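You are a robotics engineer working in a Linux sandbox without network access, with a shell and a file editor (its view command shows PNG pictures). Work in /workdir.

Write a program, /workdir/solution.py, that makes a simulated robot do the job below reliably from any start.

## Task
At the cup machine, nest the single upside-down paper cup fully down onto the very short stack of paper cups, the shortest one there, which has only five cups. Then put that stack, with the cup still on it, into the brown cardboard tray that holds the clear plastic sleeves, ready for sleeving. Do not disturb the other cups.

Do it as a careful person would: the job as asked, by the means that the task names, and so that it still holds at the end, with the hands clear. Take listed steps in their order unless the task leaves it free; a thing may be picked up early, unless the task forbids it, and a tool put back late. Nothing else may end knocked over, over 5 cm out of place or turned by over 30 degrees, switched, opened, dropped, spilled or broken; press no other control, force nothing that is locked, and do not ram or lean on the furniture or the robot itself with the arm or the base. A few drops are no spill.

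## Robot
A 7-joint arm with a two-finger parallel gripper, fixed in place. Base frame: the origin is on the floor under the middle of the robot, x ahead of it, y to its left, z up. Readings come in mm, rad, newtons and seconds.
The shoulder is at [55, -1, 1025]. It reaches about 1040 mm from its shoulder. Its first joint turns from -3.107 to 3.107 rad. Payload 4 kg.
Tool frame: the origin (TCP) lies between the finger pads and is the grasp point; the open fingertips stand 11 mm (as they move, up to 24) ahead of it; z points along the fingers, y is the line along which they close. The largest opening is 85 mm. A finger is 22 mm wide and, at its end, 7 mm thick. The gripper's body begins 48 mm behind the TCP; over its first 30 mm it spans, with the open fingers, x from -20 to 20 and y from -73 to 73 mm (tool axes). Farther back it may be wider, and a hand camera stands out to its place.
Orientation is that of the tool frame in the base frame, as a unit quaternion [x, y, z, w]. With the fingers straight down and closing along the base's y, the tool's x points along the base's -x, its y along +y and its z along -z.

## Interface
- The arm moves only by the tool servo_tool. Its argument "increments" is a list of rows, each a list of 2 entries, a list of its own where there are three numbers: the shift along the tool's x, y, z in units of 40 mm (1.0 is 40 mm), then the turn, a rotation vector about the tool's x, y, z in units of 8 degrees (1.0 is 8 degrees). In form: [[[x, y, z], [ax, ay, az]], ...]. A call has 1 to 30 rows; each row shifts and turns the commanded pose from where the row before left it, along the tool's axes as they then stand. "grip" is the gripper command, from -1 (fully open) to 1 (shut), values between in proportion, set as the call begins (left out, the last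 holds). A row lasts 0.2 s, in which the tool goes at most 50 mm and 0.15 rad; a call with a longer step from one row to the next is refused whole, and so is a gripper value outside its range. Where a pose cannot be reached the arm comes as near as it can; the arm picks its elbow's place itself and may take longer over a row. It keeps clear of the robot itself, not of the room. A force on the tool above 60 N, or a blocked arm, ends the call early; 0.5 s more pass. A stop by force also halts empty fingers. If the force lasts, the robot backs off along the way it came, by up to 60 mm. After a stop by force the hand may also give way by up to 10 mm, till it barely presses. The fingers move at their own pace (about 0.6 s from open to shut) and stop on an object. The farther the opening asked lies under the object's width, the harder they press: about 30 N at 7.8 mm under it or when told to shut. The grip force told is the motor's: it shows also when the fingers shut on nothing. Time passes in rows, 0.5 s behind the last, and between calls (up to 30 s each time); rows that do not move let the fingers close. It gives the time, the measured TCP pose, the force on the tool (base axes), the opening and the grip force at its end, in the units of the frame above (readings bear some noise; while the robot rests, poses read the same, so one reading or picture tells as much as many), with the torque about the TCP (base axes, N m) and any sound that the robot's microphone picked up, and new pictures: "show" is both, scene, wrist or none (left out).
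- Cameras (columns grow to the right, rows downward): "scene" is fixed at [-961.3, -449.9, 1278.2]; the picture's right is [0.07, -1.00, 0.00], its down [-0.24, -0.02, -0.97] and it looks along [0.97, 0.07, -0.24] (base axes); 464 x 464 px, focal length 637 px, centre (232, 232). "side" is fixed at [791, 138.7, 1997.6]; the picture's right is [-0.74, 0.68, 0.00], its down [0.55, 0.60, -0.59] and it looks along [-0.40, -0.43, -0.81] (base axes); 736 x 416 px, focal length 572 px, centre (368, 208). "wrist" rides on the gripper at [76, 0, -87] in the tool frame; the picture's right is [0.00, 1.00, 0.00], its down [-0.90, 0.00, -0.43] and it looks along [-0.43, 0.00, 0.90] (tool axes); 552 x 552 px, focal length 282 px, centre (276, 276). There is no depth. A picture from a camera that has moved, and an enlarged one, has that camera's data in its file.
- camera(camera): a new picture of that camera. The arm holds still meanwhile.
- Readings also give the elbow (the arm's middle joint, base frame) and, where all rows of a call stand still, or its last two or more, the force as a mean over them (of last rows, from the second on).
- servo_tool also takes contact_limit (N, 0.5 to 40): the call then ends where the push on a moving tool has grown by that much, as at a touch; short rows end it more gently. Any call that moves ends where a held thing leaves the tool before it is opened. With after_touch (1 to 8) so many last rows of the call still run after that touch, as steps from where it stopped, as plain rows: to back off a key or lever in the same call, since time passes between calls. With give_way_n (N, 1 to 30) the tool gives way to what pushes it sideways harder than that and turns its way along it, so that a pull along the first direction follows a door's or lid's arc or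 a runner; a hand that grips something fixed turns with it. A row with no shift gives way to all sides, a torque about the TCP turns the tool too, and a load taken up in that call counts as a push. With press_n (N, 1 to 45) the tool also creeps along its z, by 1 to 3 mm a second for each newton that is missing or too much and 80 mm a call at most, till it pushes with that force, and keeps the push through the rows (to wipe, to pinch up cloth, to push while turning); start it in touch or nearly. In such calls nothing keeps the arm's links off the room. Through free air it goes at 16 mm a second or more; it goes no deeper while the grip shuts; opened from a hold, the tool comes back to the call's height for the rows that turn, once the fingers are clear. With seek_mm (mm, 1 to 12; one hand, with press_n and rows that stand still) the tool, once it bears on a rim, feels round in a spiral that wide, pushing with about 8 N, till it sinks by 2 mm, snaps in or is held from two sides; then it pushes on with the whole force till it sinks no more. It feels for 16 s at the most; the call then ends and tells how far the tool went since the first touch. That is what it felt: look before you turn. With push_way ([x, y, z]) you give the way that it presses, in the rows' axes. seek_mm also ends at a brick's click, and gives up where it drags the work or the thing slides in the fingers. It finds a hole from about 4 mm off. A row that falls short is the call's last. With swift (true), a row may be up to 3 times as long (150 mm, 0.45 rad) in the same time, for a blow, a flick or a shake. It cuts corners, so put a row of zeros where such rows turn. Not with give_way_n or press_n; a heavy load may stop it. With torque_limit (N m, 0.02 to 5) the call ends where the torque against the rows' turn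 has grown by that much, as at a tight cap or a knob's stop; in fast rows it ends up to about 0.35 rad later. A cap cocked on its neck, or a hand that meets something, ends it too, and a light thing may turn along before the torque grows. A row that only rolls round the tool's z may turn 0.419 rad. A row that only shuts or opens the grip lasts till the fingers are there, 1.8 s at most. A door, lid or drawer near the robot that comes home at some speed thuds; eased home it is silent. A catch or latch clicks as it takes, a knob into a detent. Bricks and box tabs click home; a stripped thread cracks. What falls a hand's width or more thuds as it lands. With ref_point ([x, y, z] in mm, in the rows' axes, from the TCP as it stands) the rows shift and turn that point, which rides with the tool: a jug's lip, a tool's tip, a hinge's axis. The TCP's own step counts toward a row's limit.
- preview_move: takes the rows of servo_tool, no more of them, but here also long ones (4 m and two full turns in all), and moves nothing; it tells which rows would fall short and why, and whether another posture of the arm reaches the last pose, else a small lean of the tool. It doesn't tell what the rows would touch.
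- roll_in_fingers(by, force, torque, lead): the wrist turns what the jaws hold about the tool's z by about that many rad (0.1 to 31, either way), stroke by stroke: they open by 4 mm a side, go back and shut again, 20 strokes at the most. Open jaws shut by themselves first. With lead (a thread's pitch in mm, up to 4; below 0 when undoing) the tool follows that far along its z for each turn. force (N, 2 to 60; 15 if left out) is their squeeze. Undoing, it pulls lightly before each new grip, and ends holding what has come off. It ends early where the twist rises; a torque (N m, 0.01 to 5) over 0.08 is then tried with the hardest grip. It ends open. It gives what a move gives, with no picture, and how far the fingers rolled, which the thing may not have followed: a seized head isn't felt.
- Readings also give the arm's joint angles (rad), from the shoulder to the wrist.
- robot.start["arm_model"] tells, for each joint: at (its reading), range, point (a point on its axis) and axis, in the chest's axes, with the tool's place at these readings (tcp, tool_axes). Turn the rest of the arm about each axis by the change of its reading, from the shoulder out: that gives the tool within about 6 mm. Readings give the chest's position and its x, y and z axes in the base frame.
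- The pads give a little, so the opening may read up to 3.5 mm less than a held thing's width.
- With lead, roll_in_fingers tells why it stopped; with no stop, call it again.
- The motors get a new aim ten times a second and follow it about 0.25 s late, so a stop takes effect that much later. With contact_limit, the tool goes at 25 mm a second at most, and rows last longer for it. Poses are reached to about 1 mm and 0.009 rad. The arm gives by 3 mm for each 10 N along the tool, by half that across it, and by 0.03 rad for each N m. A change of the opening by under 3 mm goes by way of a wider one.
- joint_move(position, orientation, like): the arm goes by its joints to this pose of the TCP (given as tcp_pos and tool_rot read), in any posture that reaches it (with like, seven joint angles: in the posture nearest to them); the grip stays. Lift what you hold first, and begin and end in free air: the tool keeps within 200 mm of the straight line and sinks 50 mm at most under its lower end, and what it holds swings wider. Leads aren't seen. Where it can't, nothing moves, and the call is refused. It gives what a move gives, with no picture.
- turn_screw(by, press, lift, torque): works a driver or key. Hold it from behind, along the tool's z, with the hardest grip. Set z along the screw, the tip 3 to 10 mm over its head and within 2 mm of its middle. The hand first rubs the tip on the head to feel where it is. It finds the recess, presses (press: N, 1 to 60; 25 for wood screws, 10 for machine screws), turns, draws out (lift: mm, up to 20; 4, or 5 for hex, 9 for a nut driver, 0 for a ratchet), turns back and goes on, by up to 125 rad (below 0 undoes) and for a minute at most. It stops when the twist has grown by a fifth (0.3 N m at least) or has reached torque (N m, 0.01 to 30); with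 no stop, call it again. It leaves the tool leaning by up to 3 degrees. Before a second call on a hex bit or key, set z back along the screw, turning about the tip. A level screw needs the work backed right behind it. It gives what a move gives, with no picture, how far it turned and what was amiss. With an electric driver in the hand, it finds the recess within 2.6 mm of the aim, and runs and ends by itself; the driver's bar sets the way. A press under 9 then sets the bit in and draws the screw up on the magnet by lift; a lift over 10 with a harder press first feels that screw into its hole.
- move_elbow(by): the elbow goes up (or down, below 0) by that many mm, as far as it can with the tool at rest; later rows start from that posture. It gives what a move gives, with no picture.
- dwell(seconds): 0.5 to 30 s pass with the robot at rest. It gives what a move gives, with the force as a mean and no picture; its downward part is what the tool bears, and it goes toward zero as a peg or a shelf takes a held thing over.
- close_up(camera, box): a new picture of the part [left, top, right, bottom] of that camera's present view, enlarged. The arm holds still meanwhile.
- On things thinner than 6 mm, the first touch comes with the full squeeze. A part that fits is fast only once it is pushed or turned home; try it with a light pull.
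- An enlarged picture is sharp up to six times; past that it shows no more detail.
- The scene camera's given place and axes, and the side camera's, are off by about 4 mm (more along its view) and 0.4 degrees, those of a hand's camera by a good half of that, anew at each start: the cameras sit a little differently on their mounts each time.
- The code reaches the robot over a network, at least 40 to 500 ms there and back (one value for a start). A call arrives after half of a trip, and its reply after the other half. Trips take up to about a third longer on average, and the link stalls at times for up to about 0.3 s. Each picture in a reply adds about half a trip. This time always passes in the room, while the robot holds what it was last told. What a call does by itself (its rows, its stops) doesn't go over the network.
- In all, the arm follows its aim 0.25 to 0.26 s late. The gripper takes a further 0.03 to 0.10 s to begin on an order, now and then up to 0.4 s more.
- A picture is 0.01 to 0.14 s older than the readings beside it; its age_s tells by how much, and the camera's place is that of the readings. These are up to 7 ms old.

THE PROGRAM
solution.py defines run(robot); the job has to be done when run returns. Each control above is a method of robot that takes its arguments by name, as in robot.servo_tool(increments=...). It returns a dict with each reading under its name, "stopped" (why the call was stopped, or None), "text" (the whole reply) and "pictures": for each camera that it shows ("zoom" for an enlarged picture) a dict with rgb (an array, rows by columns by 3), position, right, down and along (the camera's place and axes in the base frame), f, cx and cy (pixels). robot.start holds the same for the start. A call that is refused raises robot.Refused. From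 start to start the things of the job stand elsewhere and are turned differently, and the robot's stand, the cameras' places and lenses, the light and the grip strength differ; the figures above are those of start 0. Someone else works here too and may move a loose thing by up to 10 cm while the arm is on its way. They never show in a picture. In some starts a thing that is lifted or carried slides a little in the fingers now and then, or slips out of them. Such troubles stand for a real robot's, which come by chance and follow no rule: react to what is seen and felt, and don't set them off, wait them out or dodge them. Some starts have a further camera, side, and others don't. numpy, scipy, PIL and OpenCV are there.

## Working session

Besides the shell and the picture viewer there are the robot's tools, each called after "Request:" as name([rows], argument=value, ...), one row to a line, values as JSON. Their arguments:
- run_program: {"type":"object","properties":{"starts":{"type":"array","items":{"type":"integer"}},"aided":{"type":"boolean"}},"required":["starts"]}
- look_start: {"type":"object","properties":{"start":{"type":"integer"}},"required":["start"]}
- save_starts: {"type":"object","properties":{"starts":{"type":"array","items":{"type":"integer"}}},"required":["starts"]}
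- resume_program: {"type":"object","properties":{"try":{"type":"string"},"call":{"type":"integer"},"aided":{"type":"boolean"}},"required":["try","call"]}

Start 0 reads:
time: 0.0
tcp_pos: [-10.7, -376.0, 1149.6]
tool_rot: [0.0, 1.0, 0.0, 0.0]
contact_force: [0.5, -0.1, 0.6]
moment: [0.0, 0.03, -0.02]
opening: 84.8
gripper_force: 0.1
joint angles: [-1.428, 0.164, 0.414, 1.358, -0.066, 1.634, -1.309]
elbow: [67.0, -73.9, 1436.6]
chest position: [0.1, -0.1, 1024.9]
chest axes: [[1.0, 0.0002, 0.0], [-0.0002, 1.0, 0.0], [0.0, 0.0, 1.0]]
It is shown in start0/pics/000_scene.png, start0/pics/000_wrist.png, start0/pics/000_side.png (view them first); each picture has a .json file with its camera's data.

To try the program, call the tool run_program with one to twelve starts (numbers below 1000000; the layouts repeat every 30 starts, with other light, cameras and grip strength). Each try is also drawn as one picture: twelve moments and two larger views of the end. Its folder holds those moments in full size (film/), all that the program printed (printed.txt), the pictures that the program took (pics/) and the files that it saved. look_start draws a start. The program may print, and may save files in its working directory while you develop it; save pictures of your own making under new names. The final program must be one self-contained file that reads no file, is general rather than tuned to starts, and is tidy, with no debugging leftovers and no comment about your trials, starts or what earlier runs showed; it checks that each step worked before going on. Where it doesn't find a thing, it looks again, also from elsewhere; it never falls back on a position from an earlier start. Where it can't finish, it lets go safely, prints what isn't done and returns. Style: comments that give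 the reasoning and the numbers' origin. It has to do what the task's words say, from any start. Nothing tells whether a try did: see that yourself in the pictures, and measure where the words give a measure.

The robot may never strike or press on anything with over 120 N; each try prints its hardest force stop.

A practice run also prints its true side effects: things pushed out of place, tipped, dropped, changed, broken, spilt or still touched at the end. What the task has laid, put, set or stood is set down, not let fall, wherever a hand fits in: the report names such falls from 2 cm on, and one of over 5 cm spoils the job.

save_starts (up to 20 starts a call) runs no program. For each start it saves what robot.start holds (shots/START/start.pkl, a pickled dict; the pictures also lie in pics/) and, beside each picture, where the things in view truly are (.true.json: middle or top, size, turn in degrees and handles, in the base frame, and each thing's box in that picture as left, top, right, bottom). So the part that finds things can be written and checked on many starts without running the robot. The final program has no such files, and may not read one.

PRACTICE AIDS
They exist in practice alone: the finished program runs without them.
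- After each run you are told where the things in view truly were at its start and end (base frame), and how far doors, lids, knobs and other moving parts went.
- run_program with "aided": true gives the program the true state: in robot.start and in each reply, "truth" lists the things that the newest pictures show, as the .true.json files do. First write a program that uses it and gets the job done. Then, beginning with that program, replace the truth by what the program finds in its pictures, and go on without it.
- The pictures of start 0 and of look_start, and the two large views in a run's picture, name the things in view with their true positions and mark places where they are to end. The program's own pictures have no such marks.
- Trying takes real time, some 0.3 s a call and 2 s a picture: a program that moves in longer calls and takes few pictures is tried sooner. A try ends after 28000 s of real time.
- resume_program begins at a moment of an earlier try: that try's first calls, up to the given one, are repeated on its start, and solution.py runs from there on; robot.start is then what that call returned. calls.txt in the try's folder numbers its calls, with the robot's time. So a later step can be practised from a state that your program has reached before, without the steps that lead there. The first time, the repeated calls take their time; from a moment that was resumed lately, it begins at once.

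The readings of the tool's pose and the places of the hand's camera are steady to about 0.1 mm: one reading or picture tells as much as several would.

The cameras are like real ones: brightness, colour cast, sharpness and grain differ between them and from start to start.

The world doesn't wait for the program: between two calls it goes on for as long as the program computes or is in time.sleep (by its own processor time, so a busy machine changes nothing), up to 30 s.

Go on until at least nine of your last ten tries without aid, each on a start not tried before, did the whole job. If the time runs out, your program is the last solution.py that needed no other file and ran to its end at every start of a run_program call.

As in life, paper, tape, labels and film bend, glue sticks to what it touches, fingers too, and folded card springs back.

```bash
cd /workdir; ls -laR . | head -50; cat start0/pics/*.json; nproc; free -g; python3 -c "import cv2, scipy, numpy; print(cv2.__version__, scipy.__version__, numpy.__version__)"; pip list 2>/dev/null
```

```text
.:
total 16
drwxr-xr-x  4 agent agent 4096 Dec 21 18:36 .
drwxr-xr-x 22 root  root  4096 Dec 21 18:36 ..
drwxr-xr-x  2 agent agent 4096 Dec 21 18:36 pics
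drwxr-xr-x  3 agent agent 4096 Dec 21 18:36 start0

./pics:
total 8
drwxr-xr-x 2 agent agent 4096 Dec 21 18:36 .
drwxr-xr-x 4 agent agent 4096 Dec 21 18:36 ..

./start0:
total 12
drwxr-xr-x 3 agent agent 4096 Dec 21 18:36 .
drwxr-xr-x 4 agent agent 4096 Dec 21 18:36 ..
drwxr-xr-x 2 agent agent 4096 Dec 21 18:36 pics

./start0/pics:
total 1204
drwxr-xr-x 2 agent agent   4096 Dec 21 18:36 .
drwxr-xr-x 3 agent agent   4096 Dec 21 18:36 ..
-rw-r--r-- 1 agent agent    195 Jan  1  1970 000_scene.json
-rw-r--r-- 1 agent agent 327765 Jan  1  1970 000_scene.png
-rw-r--r-- 1 agent agent    196 Jan  1  1970 000_side.json
-rw-r--r-- 1 agent agent 442270 Jan  1  1970 000_side.png
-rw-r--r-- 1 agent agent    196 Jan  1  1970 000_wrist.json
-rw-r--r-- 1 agent agent 437364 Jan  1  1970 000_wrist.png
{"position": [-961.3, -449.9, 1278.2], "right": [0.0705, -0.9975, 0.0], "down": [-0.2384, -0.0169, -0.971], "along": [0.9686, 0.0685, -0.239], "f": 637.4, "cx": 232.0, "cy": 232.0, "age_s": 0.12}{"position": [791.0, 138.7, 1997.6], "right": [-0.7364, 0.6766, 0.0], "down": [0.5469, 0.5952, -0.5888], "along": [-0.3984, -0.4336, -0.8083], "f": 571.5, "cx": 368.0, "cy": 208.0, "age_s": 0.082}{"position": [-85.7, -376.7, 1237.0], "right": [0.0005, 1.0, -0.0001], "down": [0.9024, -0.0003, 0.4311], "along": [0.4311, -0.0003, -0.9024], "f": 282.1, "cx": 276.0, "cy": 276.0, "age_s": 0.033}2
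               total        used        free      shared  buff/cache   available
Mem:               3           0           3           0           0           3
Swap:              0           0           0
4.12.0 1.16.1 2.3.5
```

View /workdir/start0/pics/000_scene.png

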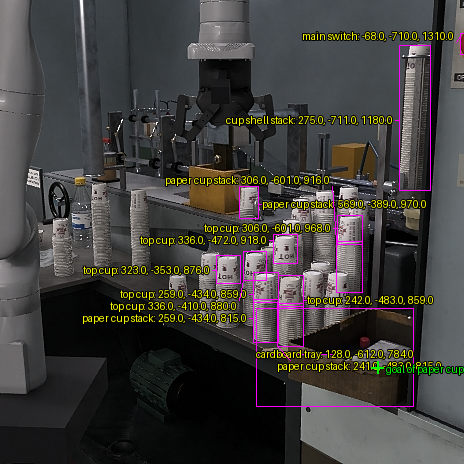

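View /workdir/start0/pics/000_wrist.png

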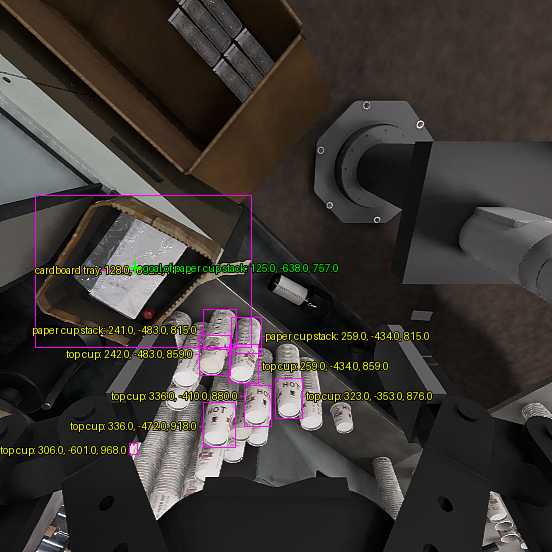

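View /workdir/start0/pics/000_side.png

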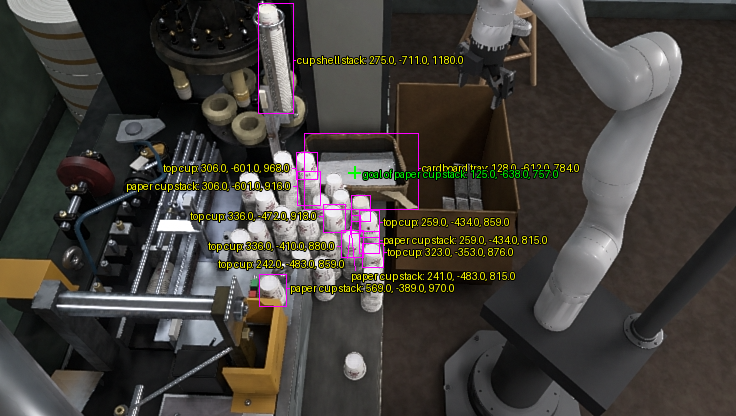

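Request:
save_starts(starts=[0,1,2,3,4,5,6,7,8,9,10,11,12,13,14,15,16,17,18,19])

```text
shots/0: start.pkl, pics/000_scene.true.json, pics/000_wrist.true.json, pics/000_side.true.json
shots/1: start.pkl, pics/000_scene.true.json, pics/000_wrist.true.json, pics/000_side.true.json
shots/2: start.pkl, pics/000_scene.true.json, pics/000_wrist.true.json, pics/000_side.true.json
shots/3: start.pkl, pics/000_scene.true.json, pics/000_wrist.true.json, pics/000_side.true.json
shots/4: start.pkl, pics/000_scene.true.json, pics/000_wrist.true.json, pics/000_side.true.json
shots/5: start.pkl, pics/000_scene.true.json, pics/000_wrist.true.json, pics/000_side.true.json
shots/6: start.pkl, pics/000_scene.true.json, pics/000_wrist.true.json, pics/000_side.true.json
shots/7: start.pkl, pics/000_scene.true.json, pics/000_wrist.true.json, pics/000_side.true.json
shots/8: start.pkl, pics/000_scene.true.json, pics/000_wrist.true.json, pics/000_side.true.json
shots/9: start.pkl, pics/000_scene.true.json, pics/000_wrist.true.json, pics/000_side.true.json
shots/10: start.pkl, pics/000_scene.true.json, pics/000_wrist.true.json, pics/000_side.true.json
shots/11: start.pkl, pics/000_scene.true.json, pics/000_wrist.true.json, pics/000_side.true.json
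shots/12: start.pkl, pics/000_scene.true.json, pics/000_wrist.true.json, pics/000_side.true.json
shots/13: start.pkl, pics/000_scene.true.json, pics/000_wrist.true.json, pics/000_side.true.json
shots/14: start.pkl, pics/000_scene.true.json, pics/000_wrist.true.json, pics/000_side.true.json
shots/15: start.pkl, pics/000_scene.true.json, pics/000_wrist.true.json, pics/000_side.true.json
shots/16: start.pkl, pics/000_scene.true.json, pics/000_wrist.true.json, pics/000_side.true.json
shots/17: start.pkl, pics/000_scene.true.json, pics/000_wrist.true.json, pics/000_side.true.json
shots/18: start.pkl, pics/000_scene.true.json, pics/000_wrist.true.json, pics/000_side.true.json
shots/19: start.pkl, pics/000_scene.true.json, pics/000_wrist.true.json, pics/000_side.true.json
```

```bash
cd /workdir; ls shots/0 shots/0/pics; cat shots/0/pics/000_side.true.json; echo; cat shots/0/pics/000_wrist.true.json; echo; cat shots/0/pics/000_scene.true.json; python3 -c "
import pickle
d=pickle.load(open('shots/0/start.pkl','rb'))
for k,v in d.items():
    if k=='pictures':
        for c,p in v.items(): print(c,{a:(b if a!='rgb' else b.shape) for a,b in p.items()})
    else: print(k,v)
"
```

```text
shots/0:
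pics
start.pkl

shots/0/pics:
000_scene.json
000_scene.png
000_scene.true.json
000_side.json
000_side.png
000_side.true.json
000_wrist.json
000_wrist.png
000_wrist.true.json
{"time_s": 0.0, "things": [{"name": "paper cup stack", "centre": [569.0, -389.0, 970.0], "size": [50.0, 50.0, 71.0], "yaw": 37.0, "tilt": 0, "foot_top_z": [935.0, 1006.0], "box": [259, 274, 286, 306]}, {"name": "cardboard tray", "centre": [128.0, -612.0, 784.0], "size": [241.0, 316.0, 67.0], "yaw": -135.0, "tilt": 0, "foot_top_z": [750.0, 817.0], "box": [304, 133, 418, 209]}, {"name": "main switch", "centre": [-68.0, -710.0, 1310.0], "handles": [[-70.0, -708.0, 1310.0]], "moves": "turns", "axis": [0.71, -0.71, 0.0], "pivot": [-60.0, -717.0, 1310.0], "now": 90.0, "shut_open": [0.0, 90.0]}, {"name": "top cup", "centre": [242.0, -483.0, 859.0], "size": [49.0, 49.0, 50.0], "yaw": 174.0, "tilt": 0, "foot_top_z": [834.0, 884.0], "box": [351, 195, 370, 221]}, {"name": "top cup", "centre": [259.0, -434.0, 859.0], "size": [49.0, 49.0, 50.0], "yaw": 134.0, "tilt": 0, "foot_top_z": [834.0, 884.0], "box": [359, 210, 379, 237]}, {"name": "top cup", "centre": [336.0, -472.0, 918.0], "size": [49.0, 49.0, 50.0], "yaw": -80.0, "tilt": 0, "foot_top_z": [893.0, 943.0], "box": [323, 204, 345, 232]}, {"name": "paper cup stack", "centre": [241.0, -483.0, 815.0], "size": [52.0, 51.0, 130.0], "yaw": 174.0, "tilt": 0, "foot_top_z": [750.0, 880.0], "box": [351, 215, 360, 233]}, {"name": "top cup", "centre": [306.0, -601.0, 968.0], "size": [49.0, 49.0, 50.0], "yaw": 119.0, "tilt": 0, "foot_top_z": [943.0, 993.0], "box": [296, 152, 317, 179]}, {"name": "paper cup stack", "centre": [259.0, -434.0, 815.0], "size": [51.0, 51.0, 130.0], "yaw": 134.0, "tilt": 0, "foot_top_z": [750.0, 880.0], "box": [359, 231, 379, 253]}, {"name": "top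 cup", "centre": [323.0, -353.0, 876.0], "size": [49.0, 49.0, 50.0], "yaw": -105.0, "tilt": 0, "foot_top_z": [851.0, 901.0], "box": [362, 243, 383, 267]}, {"name": "top cup", "centre": [336.0, -410.0, 880.0], "size": [49.0, 49.0, 50.0], "yaw": -135.0, "tilt": 0, "foot_top_z": [855.0, 905.0], "box": [341, 230, 363, 257]}, {"name": "cup shell stack", "centre": [275.0, -711.0, 1180.0], "size": [45.0, 44.0, 281.0], "yaw": -135.0, "tilt": 0, "foot_top_z": [1040.0, 1321.0], "box": [258, 3, 293, 113]}, {"name": "paper cup stack", "centre": [306.0, -601.0, 916.0], "size": [51.0, 51.0, 147.0], "yaw": 119.0, "tilt": 0, "foot_top_z": [842.0, 989.0], "box": [297, 171, 320, 205]}]}
{"time_s": 0.0, "things": [{"name": "paper cup stack", "centre": [569.0, -389.0, 970.0], "size": [50.0, 50.0, 71.0], "yaw": 37.0, "tilt": 0, "foot_top_z": [935.0, 1006.0]}, {"name": "cardboard tray", "centre": [128.0, -612.0, 784.0], "size": [241.0, 316.0, 67.0], "yaw": -135.0, "tilt": 0, "foot_top_z": [750.0, 817.0], "box": [35, 195, 251, 347]}, {"name": "main switch", "centre": [-68.0, -710.0, 1310.0], "handles": [[-70.0, -708.0, 1310.0]], "moves": "turns", "axis": [0.71, -0.71, 0.0], "pivot": [-60.0, -717.0, 1310.0], "now": 90.0, "shut_open": [0.0, 90.0]}, {"name": "top cup", "centre": [242.0, -483.0, 859.0], "size": [49.0, 49.0, 50.0], "yaw": 174.0, "tilt": 0, "foot_top_z": [834.0, 884.0], "box": [199, 335, 230, 375]}, {"name": "top cup", "centre": [259.0, -434.0, 859.0], "size": [49.0, 49.0, 50.0], "yaw": 134.0, "tilt": 0, "foot_top_z": [834.0, 884.0], "box": [229, 344, 258, 383]}, {"name": "top cup", "centre": [336.0, -472.0, 918.0], "size": [49.0, 49.0, 50.0], "yaw": -80.0, "tilt": 0, "foot_top_z": [893.0, 943.0], "box": [203, 402, 235, 447]}, {"name": "paper cup stack", "centre": [241.0, -483.0, 815.0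], "size": [52.0, 51.0, 130.0], "yaw": 174.0, "tilt": 0, "foot_top_z": [750.0, 880.0], "box": [203, 309, 236, 349]}, {"name": "top cup", "centre": [306.0, -601.0, 968.0], "size": [49.0, 49.0, 50.0], "yaw": 119.0, "tilt": 0, "foot_top_z": [943.0, 993.0], "box": [129, 443, 137, 454]}, {"name": "paper cup stack", "centre": [259.0, -434.0, 815.0], "size": [51.0, 51.0, 130.0], "yaw": 134.0, "tilt": 0, "foot_top_z": [750.0, 880.0], "box": [231, 317, 261, 353]}, {"name": "top cup", "centre": [323.0, -353.0, 876.0], "size": [49.0, 49.0, 50.0], "yaw": -105.0, "tilt": 0, "foot_top_z": [851.0, 901.0], "box": [275, 378, 302, 418]}, {"name": "top cup", "centre": [336.0, -410.0, 880.0], "size": [49.0, 49.0, 50.0], "yaw": -135.0, "tilt": 0, "foot_top_z": [855.0, 905.0], "box": [244, 385, 271, 426]}, {"name": "cup shell stack", "centre": [275.0, -711.0, 1180.0], "size": [45.0, 44.0, 281.0], "yaw": -135.0, "tilt": 0, "foot_top_z": [1040.0, 1321.0]}, {"name": "paper cup stack", "centre": [306.0, -601.0, 916.0], "size": [51.0, 51.0, 147.0], "yaw": 119.0, "tilt": 0, "foot_top_z": [842.0, 989.0]}]}
{"time_s": 0.0, "things": [{"name": "paper cup stack", "centre": [569.0, -389.0, 970.0], "size": [50.0, 50.0, 71.0], "yaw": 37.0, "tilt": 0, "foot_top_z": [935.0, 1006.0], "box": [239, 186, 258, 218]}, {"name": "cardboard tray", "centre": [128.0, -612.0, 784.0], "size": [241.0, 316.0, 67.0], "yaw": -135.0, "tilt": 0, "foot_top_z": [750.0, 817.0], "box": [256, 308, 413, 406]}, {"name": "main switch", "centre": [-68.0, -710.0, 1310.0], "handles": [[-70.0, -708.0, 1310.0]], "moves": "turns", "axis": [0.71, -0.71, 0.0], "pivot": [-60.0, -717.0, 1310.0], "now": 90.0, "shut_open": [0.0, 90.0], "box": [460, 33, 464, 54]}, {"name": "top cup", "centre": [242.0, -483.0, 859.0], "size": [49.0, 49.0, 50.0], "yaw":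 174.0, "tilt": 0, "foot_top_z": [834.0, 884.0], "box": [278, 275, 303, 306]}, {"name": "top cup", "centre": [259.0, -434.0, 859.0], "size": [49.0, 49.0, 50.0], "yaw": 134.0, "tilt": 0, "foot_top_z": [834.0, 884.0], "box": [253, 272, 278, 302]}, {"name": "top cup", "centre": [336.0, -472.0, 918.0], "size": [49.0, 49.0, 50.0], "yaw": -80.0, "tilt": 0, "foot_top_z": [893.0, 943.0], "box": [273, 234, 297, 263]}, {"name": "paper cup stack", "centre": [241.0, -483.0, 815.0], "size": [52.0, 51.0, 130.0], "yaw": 174.0, "tilt": 0, "foot_top_z": [750.0, 880.0], "box": [277, 303, 303, 346]}, {"name": "top cup", "centre": [306.0, -601.0, 968.0], "size": [49.0, 49.0, 50.0], "yaw": 119.0, "tilt": 0, "foot_top_z": [943.0, 993.0], "box": [337, 215, 362, 244]}, {"name": "paper cup stack", "centre": [259.0, -434.0, 815.0], "size": [51.0, 51.0, 130.0], "yaw": 134.0, "tilt": 0, "foot_top_z": [750.0, 880.0], "box": [253, 299, 278, 342]}, {"name": "top cup", "centre": [323.0, -353.0, 876.0], "size": [49.0, 49.0, 50.0], "yaw": -105.0, "tilt": 0, "foot_top_z": [851.0, 901.0], "box": [216, 255, 240, 283]}, {"name": "top cup", "centre": [336.0, -410.0, 880.0], "size": [49.0, 49.0, 50.0], "yaw": -135.0, "tilt": 0, "foot_top_z": [855.0, 905.0], "box": [243, 251, 266, 280]}, {"name": "cup shell stack", "centre": [275.0, -711.0, 1180.0], "size": [45.0, 44.0, 281.0], "yaw": -135.0, "tilt": 0, "foot_top_z": [1040.0, 1321.0], "box": [399, 45, 430, 190]}, {"name": "paper cup stack", "centre": [306.0, -601.0, 916.0], "size": [51.0, 51.0, 147.0], "yaw": 119.0, "tilt": 0, "foot_top_z": [842.0, 989.0], "box": [336, 241, 362, 292]}]}stopped None
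text time: 0.0
tcp_pos: [-10.7, -376.0, 1149.6]
tool_rot: [0.0, 1.0, 0.0, 0.0]
contact_force: [0.5, -0.1, 0.6]
moment: [0.0, 0.03, -0.02]
opening: 84.8
gripper_force: 0.1
joint angles: [-1.428, 0.164, 0.414, 1.358, -0.066, 1.634, -1.309]
elbow: [67.0, -73.9, 1436.6]
chest position: [0.1, -0.1, 1024.9]
chest axes: [[1.0, 0.0002, 0.0], [-0.0002, 1.0, 0.0], [0.0, 0.0, 1.0]]
time 0.0
tcp_pos [-10.7, -376.0, 1149.6]
tool_rot [0.0, 1.0, 0.0, 0.0]
contact_force [0.5, -0.1, 0.6]
moment [0.0, 0.03, -0.02]
opening 84.8
gripper_force 0.1
joint angles [-1.428, 0.164, 0.414, 1.358, -0.066, 1.634, -1.309]
elbow [67.0, -73.9, 1436.6]
chest position [0.1, -0.1, 1024.9]
chest axes [[1.0, 0.0002, 0.0], [-0.0002, 1.0, 0.0], [0.0, 0.0, 1.0]]
scene {'position': array([-961.3, -449.9, 1278.2]), 'right': array([ 0.0705, -0.9975,  0.    ]), 'down': array([-0.2384, -0.0169, -0.971 ]), 'along': array([ 0.9686,  0.0685, -0.239 ]), 'f': 637.4, 'cx': 232.0, 'cy': 232.0, 'age_s': 0.12, 'rgb': (464, 464, 3)}
wrist {'position': array([ -85.7, -376.7, 1237. ]), 'right': array([ 5.e-04,  1.e+00, -1.e-04]), 'down': array([ 9.024e-01, -3.000e-04,  4.311e-01]), 'along': array([ 4.311e-01, -3.000e-04, -9.024e-01]), 'f': 282.1, 'cx': 276.0, 'cy': 276.0, 'age_s': 0.033, 'rgb': (552, 552, 3)}
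side {'position': array([ 791. ,  138.7, 1997.6]), 'right': array([-0.7364,  0.6766,  0.    ]), 'down': array([ 0.5469,  0.5952, -0.5888]), 'along': array([-0.3984, -0.4336, -0.8083]), 'f': 571.5, 'cx': 368.0, 'cy': 208.0, 'age_s': 0.082, 'rgb': (416, 736, 3)}
arm_model {'at': [-1.42803, 0.16389, 0.41417, 1.35752, -0.06597, 1.63363, -1.3083], 'range': [[-3.05433, 3.05433], [-2.19911, 2.19911], [-3.05433, 3.05433], [0.03491, 2.53073], [-3.05433, 3.05433], [-2.04204, 2.04204], [-3.05433, 3.05433]], 'point': [[60.0, 0.0, -128.4], [54.7, -0.8, 0.0], [53.3, -35.6, 207.6], [64.3, -71.3, 414.7], [16.5, -273.8, 427.4], [-10.7, -376.0, 434.1], [-10.6, -376.1, 266.6]], 'axis': [[0.0, 0.0, 1.0], [0.9898, 0.1424, 0.0], [-0.0232, 0.1614, -0.9866], [0.9627, -0.2626, -0.0656], [0.2587, 0.9639, -0.0629], [0.9658, -0.2592, 0.0001], [-0.0001, 0.0001, 1.0]], 'slides': [False, False, False, False, False, False, False], 'tcp': [-10.6, -376.1, 124.6], 'tool_axes': [[-1.0, -0.0003, -0.0001], [-0.0003, 1.0, -0.0001], [0.0001, -0.0001, -1.0]]}
```

Request:
save_starts(starts=[20,21,22,23,24,25,26,27,28,29])

```text
shots/20: start.pkl, pics/000_scene.true.json, pics/000_wrist.true.json, pics/000_side.true.json
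shots/21: start.pkl, pics/000_scene.true.json, pics/000_wrist.true.json, pics/000_side.true.json
shots/22: start.pkl, pics/000_scene.true.json, pics/000_wrist.true.json, pics/000_side.true.json
shots/23: start.pkl, pics/000_scene.true.json, pics/000_wrist.true.json, pics/000_side.true.json
shots/24: start.pkl, pics/000_scene.true.json, pics/000_wrist.true.json, pics/000_side.true.json
shots/25: start.pkl, pics/000_scene.true.json, pics/000_wrist.true.json, pics/000_side.true.json
shots/26: start.pkl, pics/000_scene.true.json, pics/000_wrist.true.json, pics/000_side.true.json
shots/27: start.pkl, pics/000_scene.true.json, pics/000_wrist.true.json, pics/000_side.true.json
shots/28: start.pkl, pics/000_scene.true.json, pics/000_wrist.true.json, pics/000_side.true.json
shots/29: start.pkl, pics/000_scene.true.json, pics/000_wrist.true.json, pics/000_side.true.json
```

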